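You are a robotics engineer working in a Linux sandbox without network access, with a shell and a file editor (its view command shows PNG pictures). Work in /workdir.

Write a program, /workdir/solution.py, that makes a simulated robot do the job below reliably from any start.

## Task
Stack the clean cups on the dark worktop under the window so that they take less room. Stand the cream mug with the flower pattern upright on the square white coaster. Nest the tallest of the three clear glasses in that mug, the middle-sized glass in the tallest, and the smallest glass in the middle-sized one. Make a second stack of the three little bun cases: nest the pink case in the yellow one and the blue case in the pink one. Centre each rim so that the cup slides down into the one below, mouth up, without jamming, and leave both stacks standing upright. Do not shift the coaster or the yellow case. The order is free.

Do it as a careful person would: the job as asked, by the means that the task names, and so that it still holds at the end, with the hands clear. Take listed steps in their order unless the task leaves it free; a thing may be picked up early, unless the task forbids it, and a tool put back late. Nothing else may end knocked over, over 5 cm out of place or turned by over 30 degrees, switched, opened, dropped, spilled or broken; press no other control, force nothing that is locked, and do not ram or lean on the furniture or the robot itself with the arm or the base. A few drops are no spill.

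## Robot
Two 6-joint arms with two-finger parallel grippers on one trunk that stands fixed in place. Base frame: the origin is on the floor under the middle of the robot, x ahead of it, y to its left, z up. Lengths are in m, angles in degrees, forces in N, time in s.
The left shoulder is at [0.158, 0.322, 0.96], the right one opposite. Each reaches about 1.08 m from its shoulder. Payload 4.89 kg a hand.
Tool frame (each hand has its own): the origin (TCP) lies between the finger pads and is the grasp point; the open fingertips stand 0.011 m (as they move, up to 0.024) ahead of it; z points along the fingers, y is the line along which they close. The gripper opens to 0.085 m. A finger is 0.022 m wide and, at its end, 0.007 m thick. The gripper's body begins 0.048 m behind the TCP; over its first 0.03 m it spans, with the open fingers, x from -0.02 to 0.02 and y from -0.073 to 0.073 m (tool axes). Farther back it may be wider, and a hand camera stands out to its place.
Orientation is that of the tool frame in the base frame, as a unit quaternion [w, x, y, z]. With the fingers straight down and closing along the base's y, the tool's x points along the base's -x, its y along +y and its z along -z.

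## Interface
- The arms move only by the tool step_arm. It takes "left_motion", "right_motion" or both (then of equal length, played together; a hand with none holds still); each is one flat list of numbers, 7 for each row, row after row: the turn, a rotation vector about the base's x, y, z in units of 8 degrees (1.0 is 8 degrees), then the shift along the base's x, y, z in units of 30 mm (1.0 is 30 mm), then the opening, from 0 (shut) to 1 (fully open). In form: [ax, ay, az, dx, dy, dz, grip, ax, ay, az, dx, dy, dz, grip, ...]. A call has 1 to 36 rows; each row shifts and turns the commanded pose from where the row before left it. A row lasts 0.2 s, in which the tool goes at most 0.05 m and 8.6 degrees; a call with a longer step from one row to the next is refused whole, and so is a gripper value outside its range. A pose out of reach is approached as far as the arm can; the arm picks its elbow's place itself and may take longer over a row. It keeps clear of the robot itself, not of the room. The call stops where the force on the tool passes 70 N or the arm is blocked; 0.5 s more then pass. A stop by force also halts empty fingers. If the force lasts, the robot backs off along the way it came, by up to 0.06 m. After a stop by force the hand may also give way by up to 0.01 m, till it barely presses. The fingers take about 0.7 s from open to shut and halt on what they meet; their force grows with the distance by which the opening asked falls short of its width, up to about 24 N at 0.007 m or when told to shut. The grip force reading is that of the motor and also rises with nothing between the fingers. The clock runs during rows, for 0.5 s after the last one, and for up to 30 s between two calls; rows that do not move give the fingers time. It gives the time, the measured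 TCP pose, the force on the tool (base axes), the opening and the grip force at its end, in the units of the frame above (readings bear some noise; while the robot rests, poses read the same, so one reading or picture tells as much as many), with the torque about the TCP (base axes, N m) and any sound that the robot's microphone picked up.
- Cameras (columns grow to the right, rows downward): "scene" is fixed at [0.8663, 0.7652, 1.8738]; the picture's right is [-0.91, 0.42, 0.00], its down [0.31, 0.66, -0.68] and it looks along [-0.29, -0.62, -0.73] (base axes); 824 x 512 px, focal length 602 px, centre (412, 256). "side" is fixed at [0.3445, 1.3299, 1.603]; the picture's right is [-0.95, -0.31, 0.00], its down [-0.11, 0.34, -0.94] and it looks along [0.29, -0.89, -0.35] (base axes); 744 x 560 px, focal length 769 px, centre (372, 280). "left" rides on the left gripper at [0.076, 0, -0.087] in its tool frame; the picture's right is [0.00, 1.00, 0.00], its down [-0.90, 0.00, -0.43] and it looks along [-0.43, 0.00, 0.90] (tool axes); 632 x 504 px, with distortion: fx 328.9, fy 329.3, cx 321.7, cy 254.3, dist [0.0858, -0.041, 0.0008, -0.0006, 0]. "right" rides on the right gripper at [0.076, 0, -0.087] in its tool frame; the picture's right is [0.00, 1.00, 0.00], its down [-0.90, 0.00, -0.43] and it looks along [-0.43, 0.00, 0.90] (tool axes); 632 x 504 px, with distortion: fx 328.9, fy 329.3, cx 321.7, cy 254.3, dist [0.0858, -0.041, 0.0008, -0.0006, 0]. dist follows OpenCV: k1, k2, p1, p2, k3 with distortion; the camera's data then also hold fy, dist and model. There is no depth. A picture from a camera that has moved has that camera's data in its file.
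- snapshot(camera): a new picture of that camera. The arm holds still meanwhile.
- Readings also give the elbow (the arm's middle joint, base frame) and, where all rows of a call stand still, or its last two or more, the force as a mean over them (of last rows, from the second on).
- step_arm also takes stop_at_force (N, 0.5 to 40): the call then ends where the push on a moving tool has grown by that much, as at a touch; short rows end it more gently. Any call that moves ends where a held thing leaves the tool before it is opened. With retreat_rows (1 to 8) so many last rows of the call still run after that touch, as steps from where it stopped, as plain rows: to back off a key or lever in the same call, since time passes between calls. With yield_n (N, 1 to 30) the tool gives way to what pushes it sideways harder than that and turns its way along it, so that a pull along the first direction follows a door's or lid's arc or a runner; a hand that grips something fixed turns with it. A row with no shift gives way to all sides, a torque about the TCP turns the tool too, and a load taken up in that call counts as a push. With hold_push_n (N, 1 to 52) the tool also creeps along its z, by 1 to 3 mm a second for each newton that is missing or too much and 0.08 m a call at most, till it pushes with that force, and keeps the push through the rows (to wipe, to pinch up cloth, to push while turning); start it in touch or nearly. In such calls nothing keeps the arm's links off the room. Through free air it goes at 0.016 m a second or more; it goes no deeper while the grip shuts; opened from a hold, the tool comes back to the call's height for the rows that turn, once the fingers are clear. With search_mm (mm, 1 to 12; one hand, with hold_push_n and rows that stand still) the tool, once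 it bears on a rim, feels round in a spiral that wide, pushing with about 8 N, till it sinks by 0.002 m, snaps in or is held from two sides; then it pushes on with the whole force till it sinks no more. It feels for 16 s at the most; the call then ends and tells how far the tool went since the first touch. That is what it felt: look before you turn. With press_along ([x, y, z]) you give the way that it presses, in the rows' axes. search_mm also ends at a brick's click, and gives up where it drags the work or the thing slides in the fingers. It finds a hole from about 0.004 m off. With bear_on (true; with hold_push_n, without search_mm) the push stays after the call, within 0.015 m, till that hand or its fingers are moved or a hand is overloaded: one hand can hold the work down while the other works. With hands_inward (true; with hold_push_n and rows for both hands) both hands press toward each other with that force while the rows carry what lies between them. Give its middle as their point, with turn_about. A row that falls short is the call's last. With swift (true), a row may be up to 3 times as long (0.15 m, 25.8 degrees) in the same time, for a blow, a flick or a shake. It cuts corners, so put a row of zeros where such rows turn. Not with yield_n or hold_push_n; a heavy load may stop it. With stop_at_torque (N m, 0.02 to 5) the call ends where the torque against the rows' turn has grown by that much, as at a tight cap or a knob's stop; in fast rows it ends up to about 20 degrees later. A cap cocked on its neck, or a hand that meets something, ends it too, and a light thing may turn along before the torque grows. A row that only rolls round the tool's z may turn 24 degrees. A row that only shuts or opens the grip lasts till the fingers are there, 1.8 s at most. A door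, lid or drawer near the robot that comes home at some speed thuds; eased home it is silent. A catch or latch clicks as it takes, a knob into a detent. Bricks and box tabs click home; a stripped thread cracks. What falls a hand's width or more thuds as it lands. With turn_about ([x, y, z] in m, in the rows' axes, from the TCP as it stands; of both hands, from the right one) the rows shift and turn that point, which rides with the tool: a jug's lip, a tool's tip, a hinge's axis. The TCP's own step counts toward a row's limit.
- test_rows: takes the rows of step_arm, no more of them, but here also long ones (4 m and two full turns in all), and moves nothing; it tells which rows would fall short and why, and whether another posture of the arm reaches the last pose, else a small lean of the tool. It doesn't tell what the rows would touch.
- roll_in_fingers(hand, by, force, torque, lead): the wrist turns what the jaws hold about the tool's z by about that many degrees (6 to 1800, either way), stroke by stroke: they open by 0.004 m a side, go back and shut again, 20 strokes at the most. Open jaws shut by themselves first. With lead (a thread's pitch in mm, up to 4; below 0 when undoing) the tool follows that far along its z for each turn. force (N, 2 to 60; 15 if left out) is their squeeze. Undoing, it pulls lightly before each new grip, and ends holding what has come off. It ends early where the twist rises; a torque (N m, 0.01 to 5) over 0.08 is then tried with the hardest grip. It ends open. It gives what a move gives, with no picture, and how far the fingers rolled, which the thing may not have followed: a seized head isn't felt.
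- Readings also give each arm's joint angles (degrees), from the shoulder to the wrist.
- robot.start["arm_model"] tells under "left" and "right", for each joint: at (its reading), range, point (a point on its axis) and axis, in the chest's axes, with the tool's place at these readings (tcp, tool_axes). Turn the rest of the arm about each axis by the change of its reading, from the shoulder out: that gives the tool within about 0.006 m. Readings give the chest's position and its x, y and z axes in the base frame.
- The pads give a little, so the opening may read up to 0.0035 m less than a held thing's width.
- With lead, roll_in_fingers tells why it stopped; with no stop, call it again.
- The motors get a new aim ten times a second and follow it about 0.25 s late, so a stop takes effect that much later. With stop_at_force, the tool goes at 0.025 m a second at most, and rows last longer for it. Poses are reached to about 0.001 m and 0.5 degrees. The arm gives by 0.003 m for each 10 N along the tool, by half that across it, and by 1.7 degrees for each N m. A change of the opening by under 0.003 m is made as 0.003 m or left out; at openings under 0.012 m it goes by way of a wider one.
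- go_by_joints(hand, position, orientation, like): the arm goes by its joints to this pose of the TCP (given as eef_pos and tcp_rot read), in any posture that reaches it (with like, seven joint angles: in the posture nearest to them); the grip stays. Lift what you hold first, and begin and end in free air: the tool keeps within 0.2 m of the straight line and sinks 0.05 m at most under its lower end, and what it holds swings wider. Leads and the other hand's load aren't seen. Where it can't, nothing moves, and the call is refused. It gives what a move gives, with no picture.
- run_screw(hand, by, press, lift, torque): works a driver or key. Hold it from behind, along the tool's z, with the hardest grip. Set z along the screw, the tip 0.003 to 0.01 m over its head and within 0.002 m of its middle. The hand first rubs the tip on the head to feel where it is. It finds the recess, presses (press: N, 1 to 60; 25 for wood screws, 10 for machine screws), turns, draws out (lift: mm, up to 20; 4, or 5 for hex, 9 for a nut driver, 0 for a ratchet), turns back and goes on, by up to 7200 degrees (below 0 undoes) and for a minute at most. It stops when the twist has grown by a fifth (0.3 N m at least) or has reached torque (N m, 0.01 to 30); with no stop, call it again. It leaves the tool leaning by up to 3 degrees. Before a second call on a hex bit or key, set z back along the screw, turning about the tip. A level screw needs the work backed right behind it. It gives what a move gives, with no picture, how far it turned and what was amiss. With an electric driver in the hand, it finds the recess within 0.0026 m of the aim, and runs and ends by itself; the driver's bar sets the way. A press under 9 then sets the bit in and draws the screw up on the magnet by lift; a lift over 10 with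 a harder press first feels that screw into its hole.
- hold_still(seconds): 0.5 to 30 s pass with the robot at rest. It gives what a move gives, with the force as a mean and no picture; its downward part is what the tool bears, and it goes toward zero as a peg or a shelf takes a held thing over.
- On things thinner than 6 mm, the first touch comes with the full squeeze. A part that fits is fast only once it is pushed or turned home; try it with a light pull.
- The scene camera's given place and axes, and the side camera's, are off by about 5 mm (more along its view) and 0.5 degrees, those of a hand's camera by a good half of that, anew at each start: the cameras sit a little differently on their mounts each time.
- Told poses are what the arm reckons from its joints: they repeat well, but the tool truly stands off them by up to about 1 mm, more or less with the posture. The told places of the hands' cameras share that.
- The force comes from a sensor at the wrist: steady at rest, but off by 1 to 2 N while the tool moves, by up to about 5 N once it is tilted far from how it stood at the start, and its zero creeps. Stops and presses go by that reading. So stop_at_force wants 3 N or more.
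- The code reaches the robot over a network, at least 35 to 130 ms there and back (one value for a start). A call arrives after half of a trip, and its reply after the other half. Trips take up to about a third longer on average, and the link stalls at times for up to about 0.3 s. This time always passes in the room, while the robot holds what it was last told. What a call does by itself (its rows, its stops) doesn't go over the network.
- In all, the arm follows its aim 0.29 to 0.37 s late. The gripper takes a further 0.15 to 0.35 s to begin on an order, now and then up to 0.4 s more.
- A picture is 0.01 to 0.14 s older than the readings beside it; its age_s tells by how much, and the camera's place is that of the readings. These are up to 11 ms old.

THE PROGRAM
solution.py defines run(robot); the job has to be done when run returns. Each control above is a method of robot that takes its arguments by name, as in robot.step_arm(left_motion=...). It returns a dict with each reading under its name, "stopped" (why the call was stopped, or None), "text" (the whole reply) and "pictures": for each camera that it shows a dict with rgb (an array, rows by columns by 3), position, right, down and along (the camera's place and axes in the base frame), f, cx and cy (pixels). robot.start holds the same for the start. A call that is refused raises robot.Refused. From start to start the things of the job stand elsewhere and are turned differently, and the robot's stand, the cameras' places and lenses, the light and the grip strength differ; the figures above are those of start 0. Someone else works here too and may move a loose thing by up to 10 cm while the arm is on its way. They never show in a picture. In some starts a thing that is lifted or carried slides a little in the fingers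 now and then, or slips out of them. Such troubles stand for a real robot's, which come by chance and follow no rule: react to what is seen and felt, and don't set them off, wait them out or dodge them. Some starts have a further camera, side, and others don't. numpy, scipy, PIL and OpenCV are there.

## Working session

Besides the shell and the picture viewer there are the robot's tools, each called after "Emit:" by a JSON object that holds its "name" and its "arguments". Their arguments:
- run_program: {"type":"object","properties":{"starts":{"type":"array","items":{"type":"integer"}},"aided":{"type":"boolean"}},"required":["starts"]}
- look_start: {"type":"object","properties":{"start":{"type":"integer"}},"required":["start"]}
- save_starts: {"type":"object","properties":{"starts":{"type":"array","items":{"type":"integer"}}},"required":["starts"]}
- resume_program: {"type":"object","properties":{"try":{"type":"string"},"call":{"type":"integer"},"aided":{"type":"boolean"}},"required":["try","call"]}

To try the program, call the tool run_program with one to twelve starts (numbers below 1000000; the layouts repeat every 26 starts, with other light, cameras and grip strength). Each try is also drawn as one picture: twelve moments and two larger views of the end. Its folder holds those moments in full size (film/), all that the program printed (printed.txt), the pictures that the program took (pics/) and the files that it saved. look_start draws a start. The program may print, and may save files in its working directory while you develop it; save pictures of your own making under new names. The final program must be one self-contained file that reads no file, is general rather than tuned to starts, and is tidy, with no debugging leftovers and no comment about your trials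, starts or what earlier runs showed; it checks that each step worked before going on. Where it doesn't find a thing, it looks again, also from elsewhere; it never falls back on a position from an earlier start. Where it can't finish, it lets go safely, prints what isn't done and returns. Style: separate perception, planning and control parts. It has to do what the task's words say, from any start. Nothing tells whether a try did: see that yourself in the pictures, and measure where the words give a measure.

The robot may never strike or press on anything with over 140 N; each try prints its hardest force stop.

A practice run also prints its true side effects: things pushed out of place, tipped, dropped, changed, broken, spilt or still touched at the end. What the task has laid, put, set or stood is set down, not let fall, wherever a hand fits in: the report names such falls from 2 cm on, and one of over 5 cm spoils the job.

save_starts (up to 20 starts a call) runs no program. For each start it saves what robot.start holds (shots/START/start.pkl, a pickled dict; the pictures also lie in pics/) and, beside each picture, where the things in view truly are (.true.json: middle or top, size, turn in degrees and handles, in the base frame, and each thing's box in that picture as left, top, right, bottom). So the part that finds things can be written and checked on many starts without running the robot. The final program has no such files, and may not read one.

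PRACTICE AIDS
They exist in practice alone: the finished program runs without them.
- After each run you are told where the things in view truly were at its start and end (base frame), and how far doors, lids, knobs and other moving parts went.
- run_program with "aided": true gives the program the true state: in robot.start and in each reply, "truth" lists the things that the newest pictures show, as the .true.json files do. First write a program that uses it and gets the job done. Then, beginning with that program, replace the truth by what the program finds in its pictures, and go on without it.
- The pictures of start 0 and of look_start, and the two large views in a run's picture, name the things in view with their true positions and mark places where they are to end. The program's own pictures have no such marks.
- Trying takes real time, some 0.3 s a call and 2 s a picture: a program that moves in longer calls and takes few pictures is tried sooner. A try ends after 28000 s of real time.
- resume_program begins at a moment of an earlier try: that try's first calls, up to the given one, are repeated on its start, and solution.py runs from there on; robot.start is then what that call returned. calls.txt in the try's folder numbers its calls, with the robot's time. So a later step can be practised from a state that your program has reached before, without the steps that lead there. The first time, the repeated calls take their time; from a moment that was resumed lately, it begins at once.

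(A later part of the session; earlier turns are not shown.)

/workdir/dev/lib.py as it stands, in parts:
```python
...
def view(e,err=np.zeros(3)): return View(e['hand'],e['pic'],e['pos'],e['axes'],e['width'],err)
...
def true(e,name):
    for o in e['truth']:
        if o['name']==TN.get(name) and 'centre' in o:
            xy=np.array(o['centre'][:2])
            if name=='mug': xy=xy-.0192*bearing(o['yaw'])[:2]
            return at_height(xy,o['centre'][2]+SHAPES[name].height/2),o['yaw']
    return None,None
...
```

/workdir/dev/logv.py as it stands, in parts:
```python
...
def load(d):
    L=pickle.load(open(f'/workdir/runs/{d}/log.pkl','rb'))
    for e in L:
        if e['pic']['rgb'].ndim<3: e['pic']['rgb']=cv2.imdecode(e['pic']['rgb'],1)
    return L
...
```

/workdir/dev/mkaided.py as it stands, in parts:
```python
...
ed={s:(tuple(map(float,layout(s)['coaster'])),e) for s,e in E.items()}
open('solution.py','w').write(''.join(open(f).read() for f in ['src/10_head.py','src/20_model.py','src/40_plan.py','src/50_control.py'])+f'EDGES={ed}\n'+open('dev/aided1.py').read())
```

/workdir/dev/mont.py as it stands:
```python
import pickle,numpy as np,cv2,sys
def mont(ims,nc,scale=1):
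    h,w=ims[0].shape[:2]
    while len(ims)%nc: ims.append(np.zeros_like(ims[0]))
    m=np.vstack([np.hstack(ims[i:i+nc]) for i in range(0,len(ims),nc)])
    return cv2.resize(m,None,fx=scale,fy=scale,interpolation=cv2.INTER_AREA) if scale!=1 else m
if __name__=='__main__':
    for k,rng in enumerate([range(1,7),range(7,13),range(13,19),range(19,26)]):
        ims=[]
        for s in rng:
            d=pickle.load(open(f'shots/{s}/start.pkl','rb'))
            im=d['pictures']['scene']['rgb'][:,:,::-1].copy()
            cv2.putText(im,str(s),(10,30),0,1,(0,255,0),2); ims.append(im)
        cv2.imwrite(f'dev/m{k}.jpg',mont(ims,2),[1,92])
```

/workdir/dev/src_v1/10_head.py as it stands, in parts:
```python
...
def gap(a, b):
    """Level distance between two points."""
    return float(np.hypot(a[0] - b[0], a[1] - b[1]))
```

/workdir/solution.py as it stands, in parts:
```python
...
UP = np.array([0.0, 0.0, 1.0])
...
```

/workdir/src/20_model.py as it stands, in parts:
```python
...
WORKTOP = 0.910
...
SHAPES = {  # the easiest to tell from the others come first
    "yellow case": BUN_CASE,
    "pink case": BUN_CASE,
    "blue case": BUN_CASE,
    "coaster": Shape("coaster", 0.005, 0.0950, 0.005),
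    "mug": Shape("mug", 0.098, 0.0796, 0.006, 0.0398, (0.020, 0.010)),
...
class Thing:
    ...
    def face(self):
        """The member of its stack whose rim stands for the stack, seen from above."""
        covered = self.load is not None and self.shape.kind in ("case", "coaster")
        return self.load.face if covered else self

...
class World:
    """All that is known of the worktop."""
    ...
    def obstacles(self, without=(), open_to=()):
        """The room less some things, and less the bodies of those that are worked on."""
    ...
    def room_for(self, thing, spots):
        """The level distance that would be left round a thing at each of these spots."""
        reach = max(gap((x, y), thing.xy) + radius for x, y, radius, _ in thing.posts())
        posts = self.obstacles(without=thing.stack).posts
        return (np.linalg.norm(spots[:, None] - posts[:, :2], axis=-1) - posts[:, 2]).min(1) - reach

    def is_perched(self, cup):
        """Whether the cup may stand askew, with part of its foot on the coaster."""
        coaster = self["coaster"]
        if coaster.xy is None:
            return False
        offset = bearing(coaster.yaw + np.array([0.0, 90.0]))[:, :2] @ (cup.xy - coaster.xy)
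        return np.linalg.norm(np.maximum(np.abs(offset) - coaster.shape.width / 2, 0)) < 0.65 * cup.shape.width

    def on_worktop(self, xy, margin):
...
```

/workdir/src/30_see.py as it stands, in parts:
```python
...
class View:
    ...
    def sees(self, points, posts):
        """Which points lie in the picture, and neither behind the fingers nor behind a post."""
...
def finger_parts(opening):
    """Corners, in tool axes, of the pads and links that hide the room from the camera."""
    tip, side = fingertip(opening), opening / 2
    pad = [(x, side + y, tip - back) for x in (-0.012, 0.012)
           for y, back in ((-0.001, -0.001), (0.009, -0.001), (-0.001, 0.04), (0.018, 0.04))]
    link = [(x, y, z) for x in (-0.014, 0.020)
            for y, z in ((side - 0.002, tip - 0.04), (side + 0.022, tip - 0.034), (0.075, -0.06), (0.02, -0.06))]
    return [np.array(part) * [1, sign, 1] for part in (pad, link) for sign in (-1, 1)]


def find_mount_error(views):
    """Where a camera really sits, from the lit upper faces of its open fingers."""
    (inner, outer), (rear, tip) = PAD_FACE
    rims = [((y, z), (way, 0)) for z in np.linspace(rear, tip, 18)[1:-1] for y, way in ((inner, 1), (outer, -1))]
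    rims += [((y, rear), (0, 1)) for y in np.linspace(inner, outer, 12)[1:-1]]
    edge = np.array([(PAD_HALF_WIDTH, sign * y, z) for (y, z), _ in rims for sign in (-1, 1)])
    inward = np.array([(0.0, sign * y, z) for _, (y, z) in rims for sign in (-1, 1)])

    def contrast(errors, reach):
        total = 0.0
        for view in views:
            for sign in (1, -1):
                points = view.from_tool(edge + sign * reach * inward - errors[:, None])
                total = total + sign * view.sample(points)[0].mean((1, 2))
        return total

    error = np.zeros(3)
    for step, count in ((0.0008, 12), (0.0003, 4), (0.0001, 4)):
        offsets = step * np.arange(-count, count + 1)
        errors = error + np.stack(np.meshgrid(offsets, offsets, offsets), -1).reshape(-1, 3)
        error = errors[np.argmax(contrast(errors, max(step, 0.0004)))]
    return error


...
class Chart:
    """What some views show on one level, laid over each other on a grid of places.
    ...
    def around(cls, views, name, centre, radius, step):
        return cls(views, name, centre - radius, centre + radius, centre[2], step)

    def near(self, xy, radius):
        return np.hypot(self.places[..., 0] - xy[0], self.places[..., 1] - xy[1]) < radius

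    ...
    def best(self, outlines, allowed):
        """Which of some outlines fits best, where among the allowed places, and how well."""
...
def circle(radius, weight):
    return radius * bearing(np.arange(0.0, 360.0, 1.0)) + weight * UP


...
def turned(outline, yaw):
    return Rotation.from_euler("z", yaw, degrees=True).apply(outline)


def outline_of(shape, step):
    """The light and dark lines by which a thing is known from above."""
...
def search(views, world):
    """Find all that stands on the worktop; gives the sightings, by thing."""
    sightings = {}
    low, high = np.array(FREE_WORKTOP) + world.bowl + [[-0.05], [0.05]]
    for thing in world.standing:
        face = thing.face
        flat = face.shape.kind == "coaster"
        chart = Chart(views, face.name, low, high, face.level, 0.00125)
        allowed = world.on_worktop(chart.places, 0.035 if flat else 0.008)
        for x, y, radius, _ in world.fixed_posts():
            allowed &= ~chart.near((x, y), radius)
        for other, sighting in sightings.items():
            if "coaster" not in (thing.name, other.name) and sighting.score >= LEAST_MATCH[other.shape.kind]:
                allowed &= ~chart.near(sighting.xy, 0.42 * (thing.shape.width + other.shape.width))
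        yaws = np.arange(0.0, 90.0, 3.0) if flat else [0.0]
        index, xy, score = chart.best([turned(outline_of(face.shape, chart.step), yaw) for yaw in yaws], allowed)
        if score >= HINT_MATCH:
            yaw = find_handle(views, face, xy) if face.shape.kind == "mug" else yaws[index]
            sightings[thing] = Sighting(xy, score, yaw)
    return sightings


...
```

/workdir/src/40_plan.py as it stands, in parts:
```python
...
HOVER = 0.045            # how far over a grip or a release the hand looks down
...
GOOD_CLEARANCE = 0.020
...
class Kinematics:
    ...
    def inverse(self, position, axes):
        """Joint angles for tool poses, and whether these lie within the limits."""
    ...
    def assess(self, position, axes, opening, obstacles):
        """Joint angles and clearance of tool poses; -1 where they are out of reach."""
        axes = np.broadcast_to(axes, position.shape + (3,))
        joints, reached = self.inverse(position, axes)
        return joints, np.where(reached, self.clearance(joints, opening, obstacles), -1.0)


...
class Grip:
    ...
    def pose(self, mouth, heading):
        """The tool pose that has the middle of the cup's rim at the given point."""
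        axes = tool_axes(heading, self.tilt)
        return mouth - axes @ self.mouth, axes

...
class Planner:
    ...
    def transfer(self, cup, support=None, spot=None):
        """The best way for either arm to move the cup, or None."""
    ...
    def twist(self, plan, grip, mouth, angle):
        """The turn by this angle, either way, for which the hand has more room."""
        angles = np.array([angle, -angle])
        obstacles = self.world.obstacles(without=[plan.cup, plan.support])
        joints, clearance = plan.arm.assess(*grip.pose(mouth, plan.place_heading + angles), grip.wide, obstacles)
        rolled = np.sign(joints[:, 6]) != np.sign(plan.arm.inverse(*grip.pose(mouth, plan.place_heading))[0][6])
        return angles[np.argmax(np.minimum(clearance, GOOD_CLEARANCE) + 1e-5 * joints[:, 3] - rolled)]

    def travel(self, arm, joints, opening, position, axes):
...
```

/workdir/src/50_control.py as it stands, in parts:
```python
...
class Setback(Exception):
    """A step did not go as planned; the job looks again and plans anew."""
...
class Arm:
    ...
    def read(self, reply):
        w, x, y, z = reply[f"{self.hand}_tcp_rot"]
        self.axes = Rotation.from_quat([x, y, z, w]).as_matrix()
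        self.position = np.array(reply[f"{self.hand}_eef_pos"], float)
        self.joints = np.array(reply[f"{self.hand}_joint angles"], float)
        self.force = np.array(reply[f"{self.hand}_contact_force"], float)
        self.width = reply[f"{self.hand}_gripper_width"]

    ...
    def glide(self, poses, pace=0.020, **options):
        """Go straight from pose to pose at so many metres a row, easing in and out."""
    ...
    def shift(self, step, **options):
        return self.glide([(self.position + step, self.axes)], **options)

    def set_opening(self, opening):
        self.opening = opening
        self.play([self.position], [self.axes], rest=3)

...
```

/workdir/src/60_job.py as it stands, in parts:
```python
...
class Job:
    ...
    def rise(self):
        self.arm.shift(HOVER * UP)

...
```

```bash
cd /workdir; cat src/60_job.py; cat dev/hooks.py
```

```text
# ======================================================================
# The job
# ======================================================================

STEPS = (  # cup, what it goes in or on, and the cup that has to go into it first
    ("small glass", "middle glass", None),
    ("middle glass", "tall glass", "small glass"),
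    ("tall glass", "mug", "middle glass"),
    ("pink case", "yellow case", None),
    ("blue case", "pink case", "pink case"),
    ("mug", "coaster", "tall glass"),
)
LOOKOUTS = (  # two sets of x, distance to the hand's own side, z, tilt, inward heading
    ((0.65, 0.28, 1.19, 26, 10), (0.83, 0.20, 1.16, 44, 15), (0.75, 0.03, 1.19, 30, 29)),
    ((0.73, 0.29, 1.16, 34, -10), (0.86, 0.13, 1.15, 42, 1), (0.68, 0.06, 1.20, 24, 8)),
)
PARKED = (0.52, 0.34, 1.20, 30, 12)
MOST_SETBACKS = 24
FIRST_LIFT = 0.012
STEP_BACK = 0.120                  # from there the coaster shows under the mug
SLIGHT_SLIDE, LARGE_SLIDE = 0.003, 0.008
JAM_HEIGHT = 0.009                 # the small glass can catch so high in the middle one
JAM_TWISTS = (13, 9, 13, 9, 13)    # turns that let it slide on


class Hold:
    """A cup in the fingers: where it sits in them, and where it could be set down."""

    def __init__(self, plan, arm):
        self.plan, self.arm = plan, arm
        self.cup, self.grip = plan.cup, plan.grip
        self.imprint = None
        self.first_mouth = None
        self.trail = [(plan.cup.mouth + FIRST_LIFT * UP, plan.pick_heading)]
        self.stops = [0]  # the waypoints of the trail that lie over a free spot

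    @property
    def mouth(self):
        return self.arm.position + self.arm.axes @ self.grip.mouth

    @property
    def closed(self):
        """Whether the fingers stand as far apart as the cup would keep them."""
        return self.arm.width > self.grip.closed - 0.004

    @property
    def slide(self):
        return float(np.linalg.norm(self.grip.mouth - self.first_mouth))

    def register(self, view):
        """Note how the cup looks and sits, while it still stands on the worktop."""
        self.imprint = imprint(view, self.cup)
        self.first_mouth = self.grip.mouth = (self.cup.mouth - self.arm.position) @ self.arm.axes

    def find(self, view):
        """Tell whether the cup is still in the fingers, and note just where."""
        seen = None
        if self.closed and self.imprint is not None:
            mouth = self.arm.position + self.arm.axes @ self.first_mouth
            seen = track(view, self.cup, mouth, self.imprint, self.arm.heading - self.plan.pick_heading)
        if seen is not None:
            self.grip.mouth = (seen.mouth - self.arm.position) @ self.arm.axes
        return seen is not None and (self.grip.mouth - self.first_mouth) @ self.arm.axes[2] > -self.grip.depth

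    def follow(self, path):
        self.trail += path
        self.arm.glide([self.grip.pose(*waypoint) for waypoint in path])

    def lower(self, mouth, heading):
        """Sink until a touch; tell how far above the expected height that came."""
        near = at_height(mouth, min(mouth[2] + 0.006, self.mouth[2]))
        beyond = mouth - (0.004 if self.cup.shape.kind == "case" else 0.009) * UP
        if not self.arm.glide([self.grip.pose(near, heading)], touch=4.5, rest=0):
            self.arm.glide([self.grip.pose(beyond, heading)], touch=3.0, pace=0.002)
        return self.mouth[2] - mouth[2]

    def put_down(self):
        """Go back to the last spot that is still free, and stand the cup on it."""
        for stop in self.stops[::-1]:
            spot, heading = self.trail[stop]
            if gap(self.mouth, spot) > 0.015:
                here = np.argmin([gap(self.mouth, mouth) + 0.01 * abs(self.mouth[2] - mouth[2])
                                  for mouth, _ in self.trail])
                self.arm.glide([self.grip.pose(*waypoint) for waypoint in self.trail[stop:max(here, stop) + 1][::-1]])
            if self.lower(at_height(self.mouth, WORKTOP + self.cup.shape.height), heading) < 0.012:
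                break
        self.cup.put(self.mouth)

    def release(self):
        self.arm.set_opening(self.grip.wide)
        if self.cup.shape.kind == "mug":
            self.cup.yaw += self.arm.heading - self.plan.pick_heading
        self.arm.shift(HOVER * UP)


class Job:
    def __init__(self, robot):
        self.arms = {hand: Arm(robot, hand) for hand in ("left", "right")}
        self.world = World()
        self.planner = Planner(self.world, [arm.kinematics for arm in self.arms.values()])
        self.arm = None       # the one that is out over the worktop
        self.doubted = set()  # things that have been taken for moved once
        self.bound = {}       # for the cups that have been lifted, what they were to go into
        self.setbacks = 0     # since the last step that worked

    @property
    def open_steps(self):
        return [step for step in STEPS if self.world[step[0]].support is not self.world[step[1]]]

    def work(self):
        unsure = True
        for _ in range(len(STEPS) + MOST_SETBACKS):
            try:
                if unsure:
                    self.take_stock()
                unsure = False
                plan = self.next_transfer()
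                if plan is None:
                    return
                self.transfer(plan)
                self.setbacks = 0
            except Setback as setback:
                print(f"Trying again: {setback}.")
                self.setbacks += 1
                unsure = not isinstance(setback, Slide)

    def take_stock(self):
        """Find all things anew, and go close to those in doubt."""
        for cup in self.bound:
            if cup.xy is None:
                self.has_dropped_in(cup)
        for thing in self.survey(thorough=self.setbacks > 1):
            if thing.name != "coaster" and not (self.has_dropped_in(thing) or self.is_there(thing)):
                thing.put(None)

    def next_transfer(self):
        """The first step that can be done as things stand, else a move that prepares one."""
        waiting = {step[0] for step in self.open_steps}
        ready = [(self.world[cup], self.world[support]) for cup, support, before in self.open_steps
                 if before not in waiting or self.world[before].xy is None]
        ready = [(cup, support) for cup, support in ready if cup.xy is not None and support.xy is not None]
        perched = [(cup, support) for cup, support in ready if self.world.is_perched(cup)]
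        for way, steps in ((self.planner.detour, perched), (self.planner.transfer, ready),
                           (self.planner.detour, ready)):
            for cup, support in steps:
                plan = way(cup, support)
                if plan:
                    return plan
        return None

    def finish(self):
        try:
            self.use(None)
        except Setback as setback:
            print(f"The hand is not back at its resting place: {setback}.")
        for cup, support, _ in self.open_steps:
            print(f"Not done: the {cup} is not {'on' if support == 'coaster' else 'in'} the {support}.")

    # -- getting about and looking

    def use(self, hand):
        """Work with this hand from now on, and send the other one home."""
        if self.arm is not None and self.arm.hand != hand:
            self.go(*self.arm.kinematics.lookout(*PARKED))
        self.arm = self.arms.get(hand)

    def go(self, position, axes):
        arm = self.arm
        path = self.planner.travel(arm.kinematics, arm.joints, arm.opening, position, axes)
        if path is None:
            raise Setback(f"there is no free way for the {arm.hand} arm")
        arm.opening = FULL_OPENING
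        arm.follow(path)

    def rise(self):
        self.arm.shift(HOVER * UP)

    def survey(self, thorough):
        """Search the worktop, in doubt once more from elsewhere; gives the things still in doubt."""
        world, views, sightings = self.world, [], {}
        for lookouts in LOOKOUTS:
            views += self.look_around(lookouts)
            if world.bowl is None:
                world.bowl = find_bowl(views)
            if world.bowl is not None:
                sightings = search(views, world)
            unsure = [thing for thing in world.standing
                      if thing not in sightings or sightings[thing].score < SURE_MATCH]
            if not unsure and not thorough:
                break
        coaster, mug = world["coaster"], sightings.get(world["mug"])
        hidden = mug and coaster.xy is not None and gap(mug.xy, coaster.xy) < 0.075
        for thing in world.standing:
            seen = sightings.get(thing)
            if not (thing is coaster and hidden):
                thing.put(seen and seen.xy)
                thing.face.yaw = seen.yaw if seen else 0.0
        return unsure

    def look_around(self, lookouts):
        views = []
        for hand in sorted(self.arms, key=lambda hand: self.arms[hand] is not self.arm):
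            self.use(hand)
            own = []
            for lookout in lookouts:
                self.go(*self.arm.kinematics.lookout(*lookout))
                own.append(self.arm.look())
            self.arm.calibrate(own)
            views += own
        return views

    def is_there(self, thing):
        """Check from straight above the place that a survey hinted at."""
        plan = thing.xy is not None and self.planner.viewpoint(thing.face, thing.face.support, thing.xy)
        if not plan:
            return False
        self.look_down_on(plan)
        seen = locate(self.arm.look(), thing.face, thing.face.mouth, 0.025)
        if seen is not None:
            thing.put(seen.xy)
        return seen is not None

    def has_dropped_in(self, cup):
        """Look for a lost cup in what it was carried to."""
        support = self.bound.get(cup)
        plan = support is not None and support.xy is not None and self.planner.viewpoint(cup, support)
        if not plan:
            return False
        self.look_down_on(plan)
        return self.confirm(plan)

    def measure(self, thing, tolerance):
        """Take a thing's place from a close look, and see that the others are in theirs."""
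        view = self.arm.look()
        seen = locate(view, thing.face, thing.face.mouth)
        if seen is None or gap(seen.xy, thing.xy) > tolerance:
            raise Setback(f"the {thing.name} is not where it was")
        thing.root.put(seen.xy)
        for other in self.world.standing:
            if other is not thing.root:
                self.watch(view, other, is_missing)

    def watch(self, view, thing, moved, held=()):
        """Raise a setback, the first time that the given test finds a thing moved."""
        if thing.xy is None or thing in self.doubted:
            return
        if moved(view, thing.face, self.world.obstacles(without=[*thing.stack, *held]).posts):
            self.doubted.add(thing)
            raise Setback(f"the {thing.name} is not where it was")

    def look_down_on(self, plan):
        """Bring the empty hand over the place where the cup is to go."""
        mouth = at_height(plan.goal, plan.grip.lowest(plan.support) + HOVER)
        self.use(plan.arm.hand)
        self.go(*plan.grip.pose(mouth, plan.place_heading))

    # -- moving one cup

    def transfer(self, plan):
        self.use(plan.arm.hand)
        if plan.support is not None:
            self.look_down_on(plan)
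            self.measure(plan.support, 0.012)
        self.reach_for(plan)
        hold = Hold(plan, self.arm)
        self.bound[plan.cup] = plan.support
        try:
            self.lift(hold)
            self.carry(hold)
            self.deliver(hold)
        except Setback:
            if hold.find(self.arm.look()) or hold.closed and plan.cup.shape.kind != "case":
                hold.put_down()
            else:
                plan.cup.put(None)
            raise
        finally:
            hold.release()
        plan.cup.put(None)
        if not self.confirm(plan):
            raise Setback(f"the {plan.cup.name} is not to be seen where it was put")

    def reach_for(self, plan):
        """Bring the open fingers down on both sides of the cup's rim."""
        arm, cup, grip = self.arm, plan.cup, plan.grip
        self.go(*grip.pose(cup.mouth + HOVER * UP, plan.pick_heading))
        self.measure(cup, 0.012)
        arm.opening = grip.wide
        try:
            for height in (0.020, 0.0):
                if arm.glide([grip.pose(cup.mouth + height * UP, plan.pick_heading)], touch=5.0):
                    raise Setback(f"the fingers met something beside the {cup.name}")
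                self.measure(cup, 0.004)
        except Setback:
            self.rise()
            raise

    def lift(self, hold):
        arm, cup = self.arm, hold.cup
        arm.set_opening(hold.grip.squeeze)
        if not hold.closed or arm.width > cup.shape.width + 0.004:
            raise Setback(f"the fingers did not close on the {cup.name}")
        view = arm.look()
        centred = locate(view, cup, cup.mouth, 0.004) if cup.shape.kind != "case" else None
        if centred is not None:
            cup.put(centred.xy)
        hold.register(view)
        arm.shift(FIRST_LIFT * UP, pace=0.008)
        self.check(hold, SLIGHT_SLIDE)

    def check(self, hold, tolerance):
        """See that the cup sits well in the fingers, and that nothing else has moved."""
        cup, view = hold.cup, self.arm.look()
        if not hold.find(view):
            raise Setback(f"the {cup.name} is not in the fingers")
        view.cover(hold.mouth + 0.58 * cup.shape.width * bearing(np.arange(0.0, 360.0, 15.0)))
        for other in self.world.standing:
            if other is not cup:
                self.watch(view, other, is_missing, cup.stack)
        if hold.plan.support is not None:
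            self.watch(view, hold.plan.support.root, is_astray, cup.stack)
        if hold.slide > (tolerance if self.setbacks < 4 else LARGE_SLIDE):
            raise Slide(f"the {cup.name} has slid in the fingers")

    def carry(self, hold):
        """Carry the cup low to the last free spot, look again, then lift it over the goal."""
        plan = hold.plan
        path = self.planner.carry(plan, hold.mouth, plan.pick_heading)
        if path is None:
            raise Setback(f"there is no free way for the {hold.cup.name}")
        stop = self.planner.last_stop(plan, path) if plan.support is not None else 0
        if stop:
            hold.follow(path[:stop])
            hold.stops.append(stop)
            self.check(hold, SLIGHT_SLIDE)
        hold.follow(path[stop:])
        self.check(hold, LARGE_SLIDE)

    def deliver(self, hold):
        """Lower the cup until it is seated or the fingers meet the rim below."""
        plan, grip = hold.plan, hold.grip
        if gap(hold.mouth, plan.goal) > 0.002:
            hold.follow([(at_height(plan.goal, hold.mouth[2]), plan.place_heading)])
        above = hold.lower(at_height(plan.goal, grip.lowest(plan.support)), plan.place_heading)
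        least = -0.003 if plan.support is self.world["coaster"] else -0.0075
        if not least < above < grip.depth:
            raise Setback(f"the {hold.cup.name} did not come to rest where it should")

    def confirm(self, plan):
        """Tell whether the cup is where it was to go; if so, see that it is seated and note it."""
        cup, support, view = plan.cup, plan.support, self.arm.look()
        if cup.name == "small glass" and support is not None:
            seen = locate(view, support, support.mouth, 0.010)
            if seen is None:
                return False
            support.root.put(seen.xy)
            if not is_lined(view, support):
                return False
            self.free_jam(plan)
        elif not is_seated(view, cup, support, plan.goal):
            return False
        if support is self.world["coaster"]:
            cup.put(plan.goal)
            self.go(self.arm.position - STEP_BACK * bearing(self.arm.heading), self.arm.axes)
            self.watch(self.arm.look(), support, is_missing)
        cup.put(plan.goal, support)
        return True

    def free_jam(self, plan):
        """Feel for a rim that stands proud; ease that glass up, turn it and let it slide again."""
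        arm, cup, heading = self.arm, plan.cup, plan.place_heading
        grip = Grip(cup.shape, plan.grip.tilt, JAM_HEIGHT - 0.0025)
        caught = at_height(plan.goal, cup.shape.seated_level(plan.support) + JAM_HEIGHT)
        eased = caught + 0.006 * UP
        arm.opening = grip.wide
        try:
            for angle in JAM_TWISTS:
                arm.glide([grip.pose(caught, heading)])
                arm.set_opening(grip.squeeze)
                if arm.width < grip.closed - 0.004:
                    return
                arm.glide([grip.pose(eased, heading)], pace=0.004)
                arm.glide([grip.pose(eased, heading + self.planner.twist(plan, grip, eased, angle))])
                arm.set_opening(grip.wide)
            print(f"The {cup.name} may not have slid all the way down.")
        finally:
            arm.set_opening(grip.wide)
            self.rise()


def run(robot):
    job = Job(robot)
    job.work()
    job.finish()


# ---- development only
import pickle,time
LOG=[]; TAG=['']; SEEN={}
class Tap:
    def __init__(s,r): s.r=r; s.start=r.start; s.Refused=r.Refused; s.t=0; s.n=0
    def __getattr__(s,k):
        def f(**a):
            rep=getattr(s.r,k)(**a); s.n+=1; s.t=rep.get('time',s.t); s.last=rep
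            for l in rep['text'].split('\n'):
                if any(w in l for w in('sound','heard','thud','click')): print(f'  [{s.n}] {TAG[0]}',l[:80])
            for o in rep.get('truth',[]):
                if o['name'] in ('flowered mug','tumbler','juice glass','sherry glass','bun case') and o.get('tilt',0)>8 and o['tilt']//15 not in SEEN.setdefault(o['name'],set()):
                    SEEN[o['name']].add(o['tilt']//15); print(f'  [{s.n}] TILT',TAG[0],o['name'],o['centre'],o['tilt'])
            return rep
        return f
def wrap(cls,name):
    f=getattr(cls,name)
    def g(self,*a,**k):
        old=TAG[0]; TAG[0]=name+':'+(a[0].cup.name if a and a[0] is not None and hasattr(a[0],'cup') else '')
        try: return f(self,*a,**k)
        except Setback as e:
            if not hasattr(e,'told'): e.told=1; print(f'  [{JOB.arm.robot.n}/{len(LOG)-1}] {TAG[0]}',end=' ')
            raise
        finally: TAG[0]=old
    setattr(cls,name,g)
for n in('survey','transfer','reach_for','lift','carry','deliver','free_jam','confirm','is_there','has_dropped_in'): wrap(Job,n)
_look=Arm.look
def look(s):
    v=_look(s); r=s.robot.last; p=dict(r['pictures'][s.hand]); p['rgb']=cv2.imencode('.jpg',p['rgb'],[1,97])[1]
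    LOG.append(dict(tag=TAG[0],call=s.robot.n,t=s.robot.t,hand=s.hand,pic=p,pos=s.position,axes=s.axes,width=s.width,joints=s.joints,force=s.force,err=s.mount_error,truth=r.get('truth',[]),found=[],
        belief={n:(None if t.xy is None else t.xy.copy(),t.level,t.yaw) for n,t in JOB.world.things.items()},bowl=JOB.world.bowl))
    return v
Arm.look=look
_fit=fit
def fit(view,thing,mouth,*a):
    s=_fit(view,thing,mouth,*a); LOG[-1]['found'].append((thing.name,mouth,(),dict(vars(s),rise=s.mouth[2]-mouth[2]))); return s
_search=search
def search(v,w):
    r=_search(v,w); LOG[-1]['survey']={t.name:(s.xy,s.score,s.yaw) for t,s in r.items()}
    weak=[f'{t.name} {r[t].score:.2f}' if t in r else t.name+' none' for t in w.standing if t not in r or r[t].score<.3]
    if weak: print('  weak',len(v),weak)
    return r
_lower=Hold.lower
def lower(s,mouth,h):
    a=_lower(s,mouth,h); LOG[-1].setdefault('above',[]).append(a)
    if abs(a)>.0045: print(f'  [{s.arm.robot.n}] above',TAG[0],round(a*1000,1))
    return a
Hold.lower=lower
_find=Hold.find
def find(s,v):
    r=_find(s,v)
    if r and s.slide>.003 and not TAG[0].startswith('transfer'): print(f'  slide {TAG[0]}',np.round(1e3*s.arm.axes@(s.grip.mouth-s.first_mouth)))
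    return r
Hold.find=find
_so=Arm.set_opening
def so(s,o):
    _so(s,o)
    if TAG[0].startswith('free_jam') and o<.045 and s.width>.0457: print('  jam',s.width)
Arm.set_opening=so
def run(robot):
    global JOB
    JOB=Job(Tap(robot))
    try: JOB.work(); JOB.finish()
    finally: pickle.dump(LOG,open('log.pkl','wb'))
```

```bash
cd /workdir; cat dev/tr.py; cat dev/logv.py; cat dev/mv.py; for r in 010_start26 016_start53 016_start44 016_start46 016_start49; do echo == $r; cat runs/$r/printed.txt | cut -c1-160; done
```

```text
# trace of a run: each look, what was found, against the truth
exec(open('dev/lib.py').read())
L=pickle.load(open(f'/workdir/runs/{sys.argv[1]}/log.pkl','rb'))
ids=eval(sys.argv[2]) if len(sys.argv)>2 else range(len(L))
def tcase(e,xy,z):
    c=[o for o in e['truth'] if o['name']=='bun case' and 'centre' in o]
    if not c: return None
    o=min(c,key=lambda o:gap(o['centre'],xy)+abs(o['centre'][2]+.0155-z)); return np.array(o['centre'])+.0155*UP
for i in ids:
    e=L[i]; out=f"{i:3d} c{e['call']:3d} t{e['t']:4.0f} {e['hand'][0]} {e['tag']:24s} w{e['width']:.4f}"
    for n,m,a,s in e['found']:
        t=tcase(e,m,m[2]) if 'case' in n else true(e,n)[0]
        out+=f" | {n[:6]} @{m[0]:.3f},{m[1]:.3f},{m[2]:.3f} "
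        out+=(f"d({1e3*(s['xy'][0]-m[0]):+.1f},{1e3*(s['xy'][1]-m[1]):+.1f}) s{s['score']:.2f} r{1e3*s['rise']:+.0f}" if s else 'NONE')
        if t is not None: out+=f" T({1e3*(t[0]-m[0]):+.1f},{1e3*(t[1]-m[1]):+.1f},{1e3*(t[2]-m[2]):+.0f})"
    if 'above' in e: out+=f" above {np.round(1e3*np.array(e['above']),1)}"
    print(out)
import sys,pickle,cv2,numpy as np
sys.path.insert(0,'/workdir/dev')
from mont import mont
def load(d):
    L=pickle.load(open(f'/workdir/runs/{d}/log.pkl','rb'))
    for e in L:
        if e['pic']['rgb'].ndim<3: e['pic']['rgb']=cv2.imdecode(e['pic']['rgb'],1)
    return L
if __name__=='__main__':
    L=load(sys.argv[1])
    if len(sys.argv)==2:
        print([(i,e['tag']) for i,e in enumerate(L)])
    else:
        ims=[]
        for i in eval(sys.argv[2]):
            e=L[i]; im=e['pic']['rgb'][:,:,::-1].copy(); cv2.putText(im,f"{i} {e['tag']}",(8,24),0,.7,(0,0,255),2); ims.append(im)
        cv2.imwrite('dev/z.jpg',mont(ims,int(sys.argv[3]) if len(sys.argv)>3 else 3),[1,90])
import pickle,glob,sys,numpy as np
for d in sorted(sum([glob.glob(a) for a in sys.argv[1:]],[])):
    try: L=pickle.load(open(d+'/log.pkl','rb'))
    except Exception: continue
    last={}
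    for i,e in enumerate(L):
        for o in e['truth']:
            if 'centre' not in o or o['name'] not in ('flowered mug','tumbler','juice glass','sherry glass','coaster'): continue
            n=o['name']; c=np.array(o['centre'])
            if n in last and np.linalg.norm(c[:2]-last[n][0][:2])>.012 and abs(c[2]-last[n][0][2])<.002 and c[2]<.9605 and not any(L[k]['tag'].startswith(('lift','carry')) and {'flowered mug':'mug','tumbler':'tall','juice glass':'middle','sherry glass':'small'}.get(n,'zzz') in L[k]['tag'] for k in range(last[n][1],i+1)):
                print(d,n,'between',last[n][1],L[last[n][1]]['tag'],'t%.0f'%L[last[n][1]]['t'],'and',i,e['tag'],'t%.0f'%e['t'],np.round(c-last[n][0],3))
            last[n]=(c,i)
== 010_start26
  [39/14] transfer:middle glass Trying again: the middle glass is not where it was.
== 016_start53
  [42/15] transfer:middle glass Trying again: the middle glass is not where it was.
== 016_start44
  jam 0.0488
  [120/47] carry:blue case Trying again: the blue case is not in the fingers.
== 016_start46
  jam 0.0488
  [99/38] carry:pink case Trying again: the pink case is not in the fingers.
  [142/55] reach_for:pink case Trying again: the pink case is not where it was.
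== 016_start49
  [113/46] lift:blue case Trying again: the blue case is not in the fingers.
  weak 6 ['mug 0.29']
  [183/75] carry:mug Trying again: stopped in row 6 (left hand): the held thing left the tool.
```

```bash
cd /workdir; for a in "010_start26 range(12,16)" "016_start53 range(13,17)" "016_start44 range(44,49)" "016_start46 range(35,40)" "016_start46 range(52,57)" "016_start49 range(43,48)"; do set -- $a; echo == $a; python dev/tr.py $1 "$2" | cut -c1-210; done; python dev/mv.py 'runs/016*'
```

```text
== 010_start26 range(12,16)
 12 c 28 t  54 l carry:small glass        w0.0491 | small  @0.810,-0.105,1.077 d(+0.3,-0.1) s0.72 r+0 T(-1.3,+1.5,+0) | small  @0.810,-0.105,1.077 d(+0.3,-0.1) s0.72 r+0 T(-1.3,+1.5,+0) above [-0.1]
 13 c 33 t  63 l confirm:small glass      w0.0645 | middle @0.811,-0.104,0.990 d(+0.5,-0.1) s0.74 r-2 T(-1.6,+1.1,+0)
 14 c 39 t  73 l transfer:middle glass    w0.0853 | tall g @0.769,0.067,1.010 d(-0.2,-0.4) s0.69 r+4 T(-0.7,+0.8,+0)
 15 c 41 t  76 l survey:                  w0.0853
== 016_start53 range(13,17)
 13 c 30 t  60 l carry:small glass        w0.0496 | small  @0.904,-0.047,1.077 d(-0.2,+0.4) s0.57 r+0 T(-0.1,+1.0,+0) | small  @0.904,-0.047,1.077 d(+0.0,+0.7) s0.59 r-1 T(-0.1,+1.0,+0) above [-1.2]
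 14 c 35 t  70 l confirm:small glass      w0.0640 | middle @0.904,-0.047,0.990 d(-0.5,-0.3) s0.57 r+2 T(+0.3,+0.9,+0)
 15 c 42 t  89 r transfer:middle glass    w0.0852 | tall g @0.790,0.069,1.010 d(+0.3,+1.0) s0.86 r+4 T(+0.4,+0.6,+0)
 16 c 44 t  93 r survey:                  w0.0852
== 016_start44 range(44,49)
 44 c114 t 184 r reach_for:blue case      w0.0823 | blue c @0.920,-0.140,0.941 d(-0.0,+0.0) s0.86 r+3 T(+0.1,+0.1,+0)
 45 c116 t 187 r lift:blue case           w0.0529
 46 c118 t 188 r lift:blue case           w0.0529 | blue c @0.920,-0.140,0.953 d(-0.0,-0.1) s0.63 r+0 T(+0.3,-0.1,-2) | blue c @0.920,-0.140,0.953 d(-0.1,-0.2) s0.74 r-1 T(+0.3,-0.1,-2)
 47 c120 t 191 r carry:blue case          w0.0524 | blue c @0.846,-0.265,0.963 d(+1.3,-0.5) s0.01 r+0 T(+14.1,+24.9,-22) | blue c @0.846,-0.265,0.963 d(+6.9,+12.3) s0.08 r-25 T(+14.1,+24.9,-22)
 48 c121 t 191 r transfer:blue case       w0.0524 | blue c @0.846,-0.265,0.963 d(+1.8,-0.1) s0.00 r+0 T(+14.1,+24.9,-22) | blue c @0.846,-0.265,0.963 d(+7.1,+12.3) s0.06 r-25 T(+14.1,+24.9,-22)
== 016_start46 range(35,40)
 35 c 93 t 163 r reach_for:pink case      w0.0825 | pink c @1.007,-0.405,0.941 d(-0.0,+0.1) s0.89 r+1 T(+0.3,-1.3,+0)
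 36 c 95 t 165 r lift:pink case           w0.0533
 37 c 97 t 167 r lift:pink case           w0.0529 | pink c @1.007,-0.404,0.953 d(+0.2,-0.3) s0.81 r+0 T(+0.3,-1.7,-0) | pink c @1.007,-0.404,0.953 d(+0.1,-0.3) s0.81 r-1 T(+0.3,-1.7,-0)
 38 c 99 t 170 r carry:pink case          w0.0525 | pink c @0.918,-0.363,0.962 d(+1.3,+1.0) s0.15 r+0 T(+3.2,+1.1,-20) | pink c @0.918,-0.363,0.962 d(-1.3,+5.8) s0.32 r-22 T(+3.2,+1.1,-20)
 39 c100 t 170 r transfer:pink case       w0.0525 | pink c @0.918,-0.363,0.962 d(-0.0,+1.0) s0.14 r+0 T(+3.2,+1.1,-20) | pink c @0.918,-0.363,0.962 d(-1.4,+6.5) s0.32 r-24 T(+3.2,+1.1,-20)
== 016_start46 range(52,57)
 52 c133 t 245 r survey:                  w0.0851
 53 c137 t 267 l is_there:                w0.0851 | mug @0.899,0.201,1.008 d(+1.9,-0.4) s0.83 r+0 T(+1.0,+0.1,+0)
 54 c140 t 275 r transfer:pink case       w0.0851 | yellow @0.830,-0.322,0.941 d(-0.5,+0.8) s0.87 r+2 T(-0.1,+0.0,+0)
 55 c142 t 277 r reach_for:pink case      w0.0851 | pink c @0.921,-0.361,0.941 d(-8.1,-10.2) s0.00 r-15 T(-70.4,-37.0,+0)
 56 c144 t 281 r survey:                  w0.0851
== 016_start49 range(43,48)
 43 c107 t 174 r reach_for:blue case      w0.0823 | blue c @0.844,-0.216,0.941 d(+0.4,+0.4) s0.72 r+3 T(-0.0,+1.3,+0)
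 44 c109 t 176 r reach_for:blue case      w0.0823 | blue c @0.844,-0.216,0.941 d(-0.0,+0.1) s0.77 r+2 T(-0.4,+0.9,+0)
 45 c111 t 179 r lift:blue case           w0.0508
 46 c113 t 181 r lift:blue case           w0.0508 | blue c @0.844,-0.216,0.952 d(-0.7,+1.3) s0.07 r+0 T(-0.4,-1.2,-11) | blue c @0.844,-0.216,0.952 d(-3.9,+5.0) s0.28 r-19 T(-0.4,-1.2,-11)
 47 c114 t 181 r transfer:blue case       w0.0508 | blue c @0.844,-0.216,0.952 d(-1.0,+1.3) s0.07 r+0 T(-0.4,-1.2,-11) | blue c @0.844,-0.216,0.952 d(-3.9,+4.6) s0.28 r-17 T(-0.4,-1.2,-11)
runs/016_start48 flowered mug between 36 confirm:middle glass t156 and 37 transfer:tall glass t160 [-0.036  0.075  0.   ]
```

```bash
cd /workdir; cat dev/lib.py; cat dev/t10.py; python dev/logv.py 010_start26 "[14]" 1; cp dev/z.jpg dev/z1.jpg; python dev/logv.py 016_start53 "[15]" 1; python -c "
import cv2,numpy as np
a=cv2.imread('dev/z1.jpg');b=cv2.imread('dev/z.jpg');cv2.imwrite('dev/z.png',np.hstack([a,b]))"
```

```text
import sys,pickle,time; sys.path.insert(0,'/workdir/dev')
from logv import load,mont
for f in ['10_head','20_model','30_see','40_plan','50_control']:
    exec(compile(open(f'/workdir/src/{f}.py').read(),f'/workdir/src/{f}.py','exec'))
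np.set_printoptions(precision=4,suppress=True,linewidth=200)
def view(e,err=np.zeros(3)): return View(e['hand'],e['pic'],e['pos'],e['axes'],e['width'],err)
TN={'mug':'flowered mug','coaster':'coaster','tall glass':'tumbler','middle glass':'juice glass','small glass':'sherry glass'}
def true(e,name):
    for o in e['truth']:
        if o['name']==TN.get(name) and 'centre' in o:
            xy=np.array(o['centre'][:2])
            if name=='mug': xy=xy-.0192*bearing(o['yaw'])[:2]
            return at_height(xy,o['centre'][2]+SHAPES[name].height/2),o['yaw']
    return None,None
def plot(xs,curves,lo,hi,title='',w=800,h=220):
    im=np.full((h,w,3),255,np.uint8); X=lambda x:((x-xs[0])/(xs[-1]-xs[0])*(w-1)).astype(int)
    for x in np.arange(np.ceil(xs[0]),xs[-1]):
        u=int(X(np.array(x))); cv2.line(im,(u,0),(u,h),(225,)*3)
        if x%2==0: cv2.putText(im,str(int(x)),(u-8,h-4),0,.4,(0,0,0))
    rs=np.random.RandomState(1)
    for c in curves: cv2.polylines(im,[np.stack([X(xs),((hi-c)/(hi-lo)*h).astype(int)],-1).astype(np.int32)],False,tuple(int(v) for v in rs.randint(0,200,3)),1,cv2.LINE_AA)
    cv2.putText(im,title,(5,15),0,.5,(0,0,255)); return im
# false alarms of is_astray on the support at every check
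exec(open('dev/lib.py').read())
import glob,os
cv2.setNumThreads(1)
SUP={'small glass':'middle glass','middle glass':'tall glass','tall glass':'mug','pink case':'yellow case','blue case':'pink case','mug':'coaster'}
SC=[]
_b=Chart.best
def best(s,o,a):
    r=_b(s,o,a); SC.append(r); return r
Chart.best=best
def job(d):
    L=load(d); out=[]
    for i,e in enumerate(L):
        tag,_,name=e['tag'].partition(':')
        if tag not in('lift','carry') or L[i-1]['tag'].startswith('reach_for') or not e['found']: continue
        W=World(); W.bowl=e['bowl']
        for n,(xy,l,y) in e['belief'].items(): W[n].xy=xy; W[n].yaw=y
        for c,sp in SUP.items():
            if abs(e['belief'][c][1]-SHAPES[c].height-WORKTOP)>.002: W[c].support=W[sp]; W[sp].load=W[c]
        v=view(e,e['err']); cup=W[name]; v.cover(e['found'][-1][3]['mouth']+.58*cup.shape.width*bearing(np.arange(0.,360,15)))
        th=W[SUP[name]].root; t=time.time()
        r=is_astray(v,th.face,W.obstacles(without=[*th.stack,*cup.stack]).posts)
        out.append((d,i,name,round(SC[-1][2],2)*(gap(SC[-1][1],th.xy)>.02),time.time()-t))
    return out
from multiprocessing import Pool
R=sum(Pool(2).map(job,[os.path.basename(os.path.dirname(d)) for a in sys.argv[1:] for d in sorted(glob.glob(a+'/log.pkl'))]),[])
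for n in SUP:
    r=sorted([x for x in R if x[2]==n],key=lambda x:-x[3]); print(n,len(r),'t %.2f'%max(x[4] for x in r),[(x[0],x[1],x[3]) for x in r[:5]])
```

View /workdir/dev/z.png

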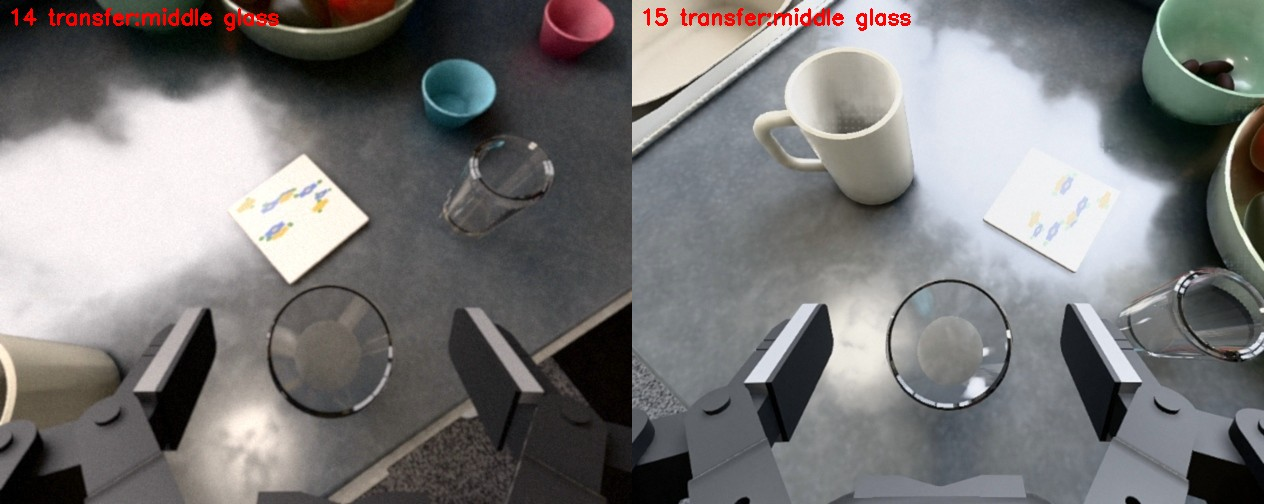

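```bash
cd /workdir; cat > dev/t11.py <<'EOF'
# scores of a lined middle glass seen from the side: plain outline against a doubled one, at its place and at empty places
exec(open('dev/lib.py').read())
import glob,os
cv2.setNumThreads(1)
SUP={'small glass':'middle glass','middle glass':'tall glass','tall glass':'mug','pink case':'yellow case','blue case':'pink case','mug':'coaster'}
def doubled(step,outer,inner):
    side=1.5*step
    return np.vstack([circle(outer,-1.0),circle(inner,-0.6),circle(inner-2.2*side,0.6),circle(outer+2.2*side,0.7)])
def job(d):
    L=load(d); out=[]
    for i,e in enumerate(L):
        b=e['belief']
        if b['middle glass'][0] is None or e['bowl'] is None or e['err'] is None: continue
        if abs(b['small glass'][1]-(WORKTOP+.009+.07))>.002: continue
        if e['tag'].startswith(('reach_for:middle','lift:middle','carry:middle','confirm:middle','is_there','has_d')): continue
        W=World(); W.bowl=e['bowl']
        for n,(xy,l,y) in b.items(): W[n].xy=xy; W[n].yaw=y
        for c,sp in SUP.items():
            if abs(b[c][1]-SHAPES[c].height-WORKTOP)>.002: W[c].support=W[sp]; W[sp].load=W[c]
        v=view(e,e['err']); th=W['middle glass']; t,_=true(e,'middle glass')
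        if t is None or gap(t,th.xy)>.005: continue
        posts=W.obstacles(without=th.stack).posts; home=th.xy.copy()
        for kind,off in [('there',(0,0)),('empty',(.06,0)),('empty',(-.06,0)),('empty',(0,.06)),('empty',(0,-.06))]:
            th.xy=home+off
            if kind=='empty' and W.room_for(th,th.xy[None])[0]<0: continue
            r=[]
            for o in (outline_of(th.shape,.001),doubled(.001,.0257,.0227)):
                s=v.sees(th.mouth+o*[1,1,0],posts)
                if s.mean()<.45: break
                c=Chart.around([v],th.name,th.mouth,.01+.75*th.shape.width,.001)
                r.append(c.best([o[s]],c.near(th.xy,.007))[2])
            if len(r)==2: out.append((kind,*r))
    return out
from multiprocessing import Pool
R=sum(Pool(2).map(job,[os.path.basename(os.path.dirname(d)) for a in sys.argv[1:] for d in sorted(glob.glob(a+'/log.pkl'))]),[])
for k in('there','empty'):
    a=np.array([r[1:] for r in R if r[0]==k]); print(k,len(a)); print(np.percentile(a,[0,5,25,50,75,95,100],axis=0).T.round(2))
EOF
python dev/t11.py 'runs/016*' 'runs/010*' 'runs/009*'; awk 'length>110{print FILENAME":"FNR": "length}' src/*.py
```

```text
there 32
[[0.24 0.25 0.34 0.54 0.68 0.81 0.83]
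 [0.14 0.16 0.2  0.27 0.43 0.55 0.59]]
empty 81
[[0.02 0.04 0.07 0.09 0.14 0.2  0.27]
 [0.01 0.04 0.07 0.08 0.12 0.24 0.28]]
src/20_model.py:156: 111
src/30_see.py:81: 113
src/30_see.py:88: 113
src/30_see.py:264: 113
src/40_plan.py:363: 113
src/40_plan.py:364: 112
src/60_job.py:84: 118
```

```bash
cd /workdir; cp -r src dev/src_016; python - <<'EOF'
def sub(f,a,b,n=1):
    s=open(f).read(); assert s.count(a)==n,(f,a,s.count(a)); open(f,'w').write(s.replace(a,b))
M,S,P,C,J=['src/'+x for x in('20_model.py','30_see.py','40_plan.py','50_control.py','60_job.py')]
sub(M,"""        return np.linalg.norm(np.maximum(np.abs(offset) - coaster.shape.width / 2, 0)) < 0.65 * cup.shape.width
""","""        beyond = np.maximum(np.abs(offset) - coaster.shape.width / 2, 0)
        return np.linalg.norm(beyond) < 0.65 * cup.shape.width
""")
sub(S,"""    link = [(x, y, z) for x in (-0.014, 0.020)
            for y, z in ((side - 0.002, tip - 0.04), (side + 0.022, tip - 0.034), (0.075, -0.06), (0.02, -0.06))]
""","""    profile = ((side - 0.002, tip - 0.04), (side + 0.022, tip - 0.034), (0.075, -0.06), (0.02, -0.06))
    link = [(x, y, z) for x in (-0.014, 0.020) for y, z in profile]
""")
sub(S,"""    rims = [((y, z), (way, 0)) for z in np.linspace(rear, tip, 18)[1:-1] for y, way in ((inner, 1), (outer, -1))]
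""","""    rims = [((y, z), (way, 0)) for z in np.linspace(rear, tip, 18)[1:-1]
            for y, way in ((inner, 1), (outer, -1))]
""")
sub(S,"""        index, xy, score = chart.best([turned(outline_of(face.shape, chart.step), yaw) for yaw in yaws], allowed)
""","""        outline = outline_of(face.shape, chart.step)
        index, xy, score = chart.best([turned(outline, yaw) for yaw in yaws], allowed)
""")
sub(P,"""        angles = np.array([angle, -angle])
        obstacles = self.world.obstacles(without=[plan.cup, plan.support])
        joints, clearance = plan.arm.assess(*grip.pose(mouth, plan.place_heading + angles), grip.wide, obstacles)
        rolled = np.sign(joints[:, 6]) != np.sign(plan.arm.inverse(*grip.pose(mouth, plan.place_heading))[0][6])
        return angles[np.argmax(np.minimum(clearance, GOOD_CLEARANCE) + 1e-5 * joints[:, 3] - rolled)]
""","""        angles = np.array([0.0, angle, -angle])
        obstacles = self.world.obstacles(without=[plan.cup, plan.support])
        poses = grip.pose(mouth, plan.place_heading + angles)
        joints, clearance = plan.arm.assess(*poses, grip.wide, obstacles)
        rolled = np.sign(joints[:, 6]) != np.sign(joints[0, 6])
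        merit = np.minimum(clearance, GOOD_CLEARANCE) + 1e-5 * joints[:, 3] - rolled
        return angles[1 + np.argmax(merit[1:])]
""")
sub(C,"""    def set_opening(self, opening):
""","""    def rise(self):
        self.shift(HOVER * UP)

    def set_opening(self, opening):
""")
sub(J,"""                self.arm.glide([self.grip.pose(*waypoint) for waypoint in self.trail[stop:max(here, stop) + 1][::-1]])
""","""                way_back = self.trail[stop:max(here, stop) + 1][::-1]
                self.arm.glide([self.grip.pose(*waypoint) for waypoint in way_back])
""")
sub(J,"""        self.arm.shift(HOVER * UP)


class Job""","""        self.arm.rise()


class Job""")
sub(J,"""    def rise(self):
        self.arm.shift(HOVER * UP)

""","")
sub(J,"            self.rise()\n","            arm.rise()\n",2)
sub(J,"""                if plan is None:
                    return
                self.transfer(plan)
""","""                if plan is None:
                    if not self.open_steps or self.setbacks > 2:
                        return
                    raise Setback("no step can be done as things seem to stand")
                self.transfer(plan)
""")
EOF
awk 'length>110{print FILENAME":"FNR": "length}' src/*.py; sh dev/build.sh
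python - <<'EOF'
import ast,re
s=open('/workdir/solution.py').read(); t=ast.parse(s)
names=set()
for n in ast.walk(t):
    if isinstance(n,(ast.FunctionDef,ast.ClassDef)): names.add(n.name)
    if isinstance(n,ast.Name) and isinstance(n.ctx,ast.Store): names.add(n.id)
    if isinstance(n,ast.Attribute) and isinstance(n.ctx,ast.Store): names.add(n.attr)
    if isinstance(n,ast.alias): names.add((n.asname or n.name))
    if isinstance(n,ast.arg): names.add(n.arg)
print([n for n in sorted(names) if len(re.findall(r'\b'+re.escape(n)+r'\b',s))<2])
EOF
```

```text
1478 solution.py
['__getitem__', '__post_init__', 'ndimage', 'optimize', 'run']
```

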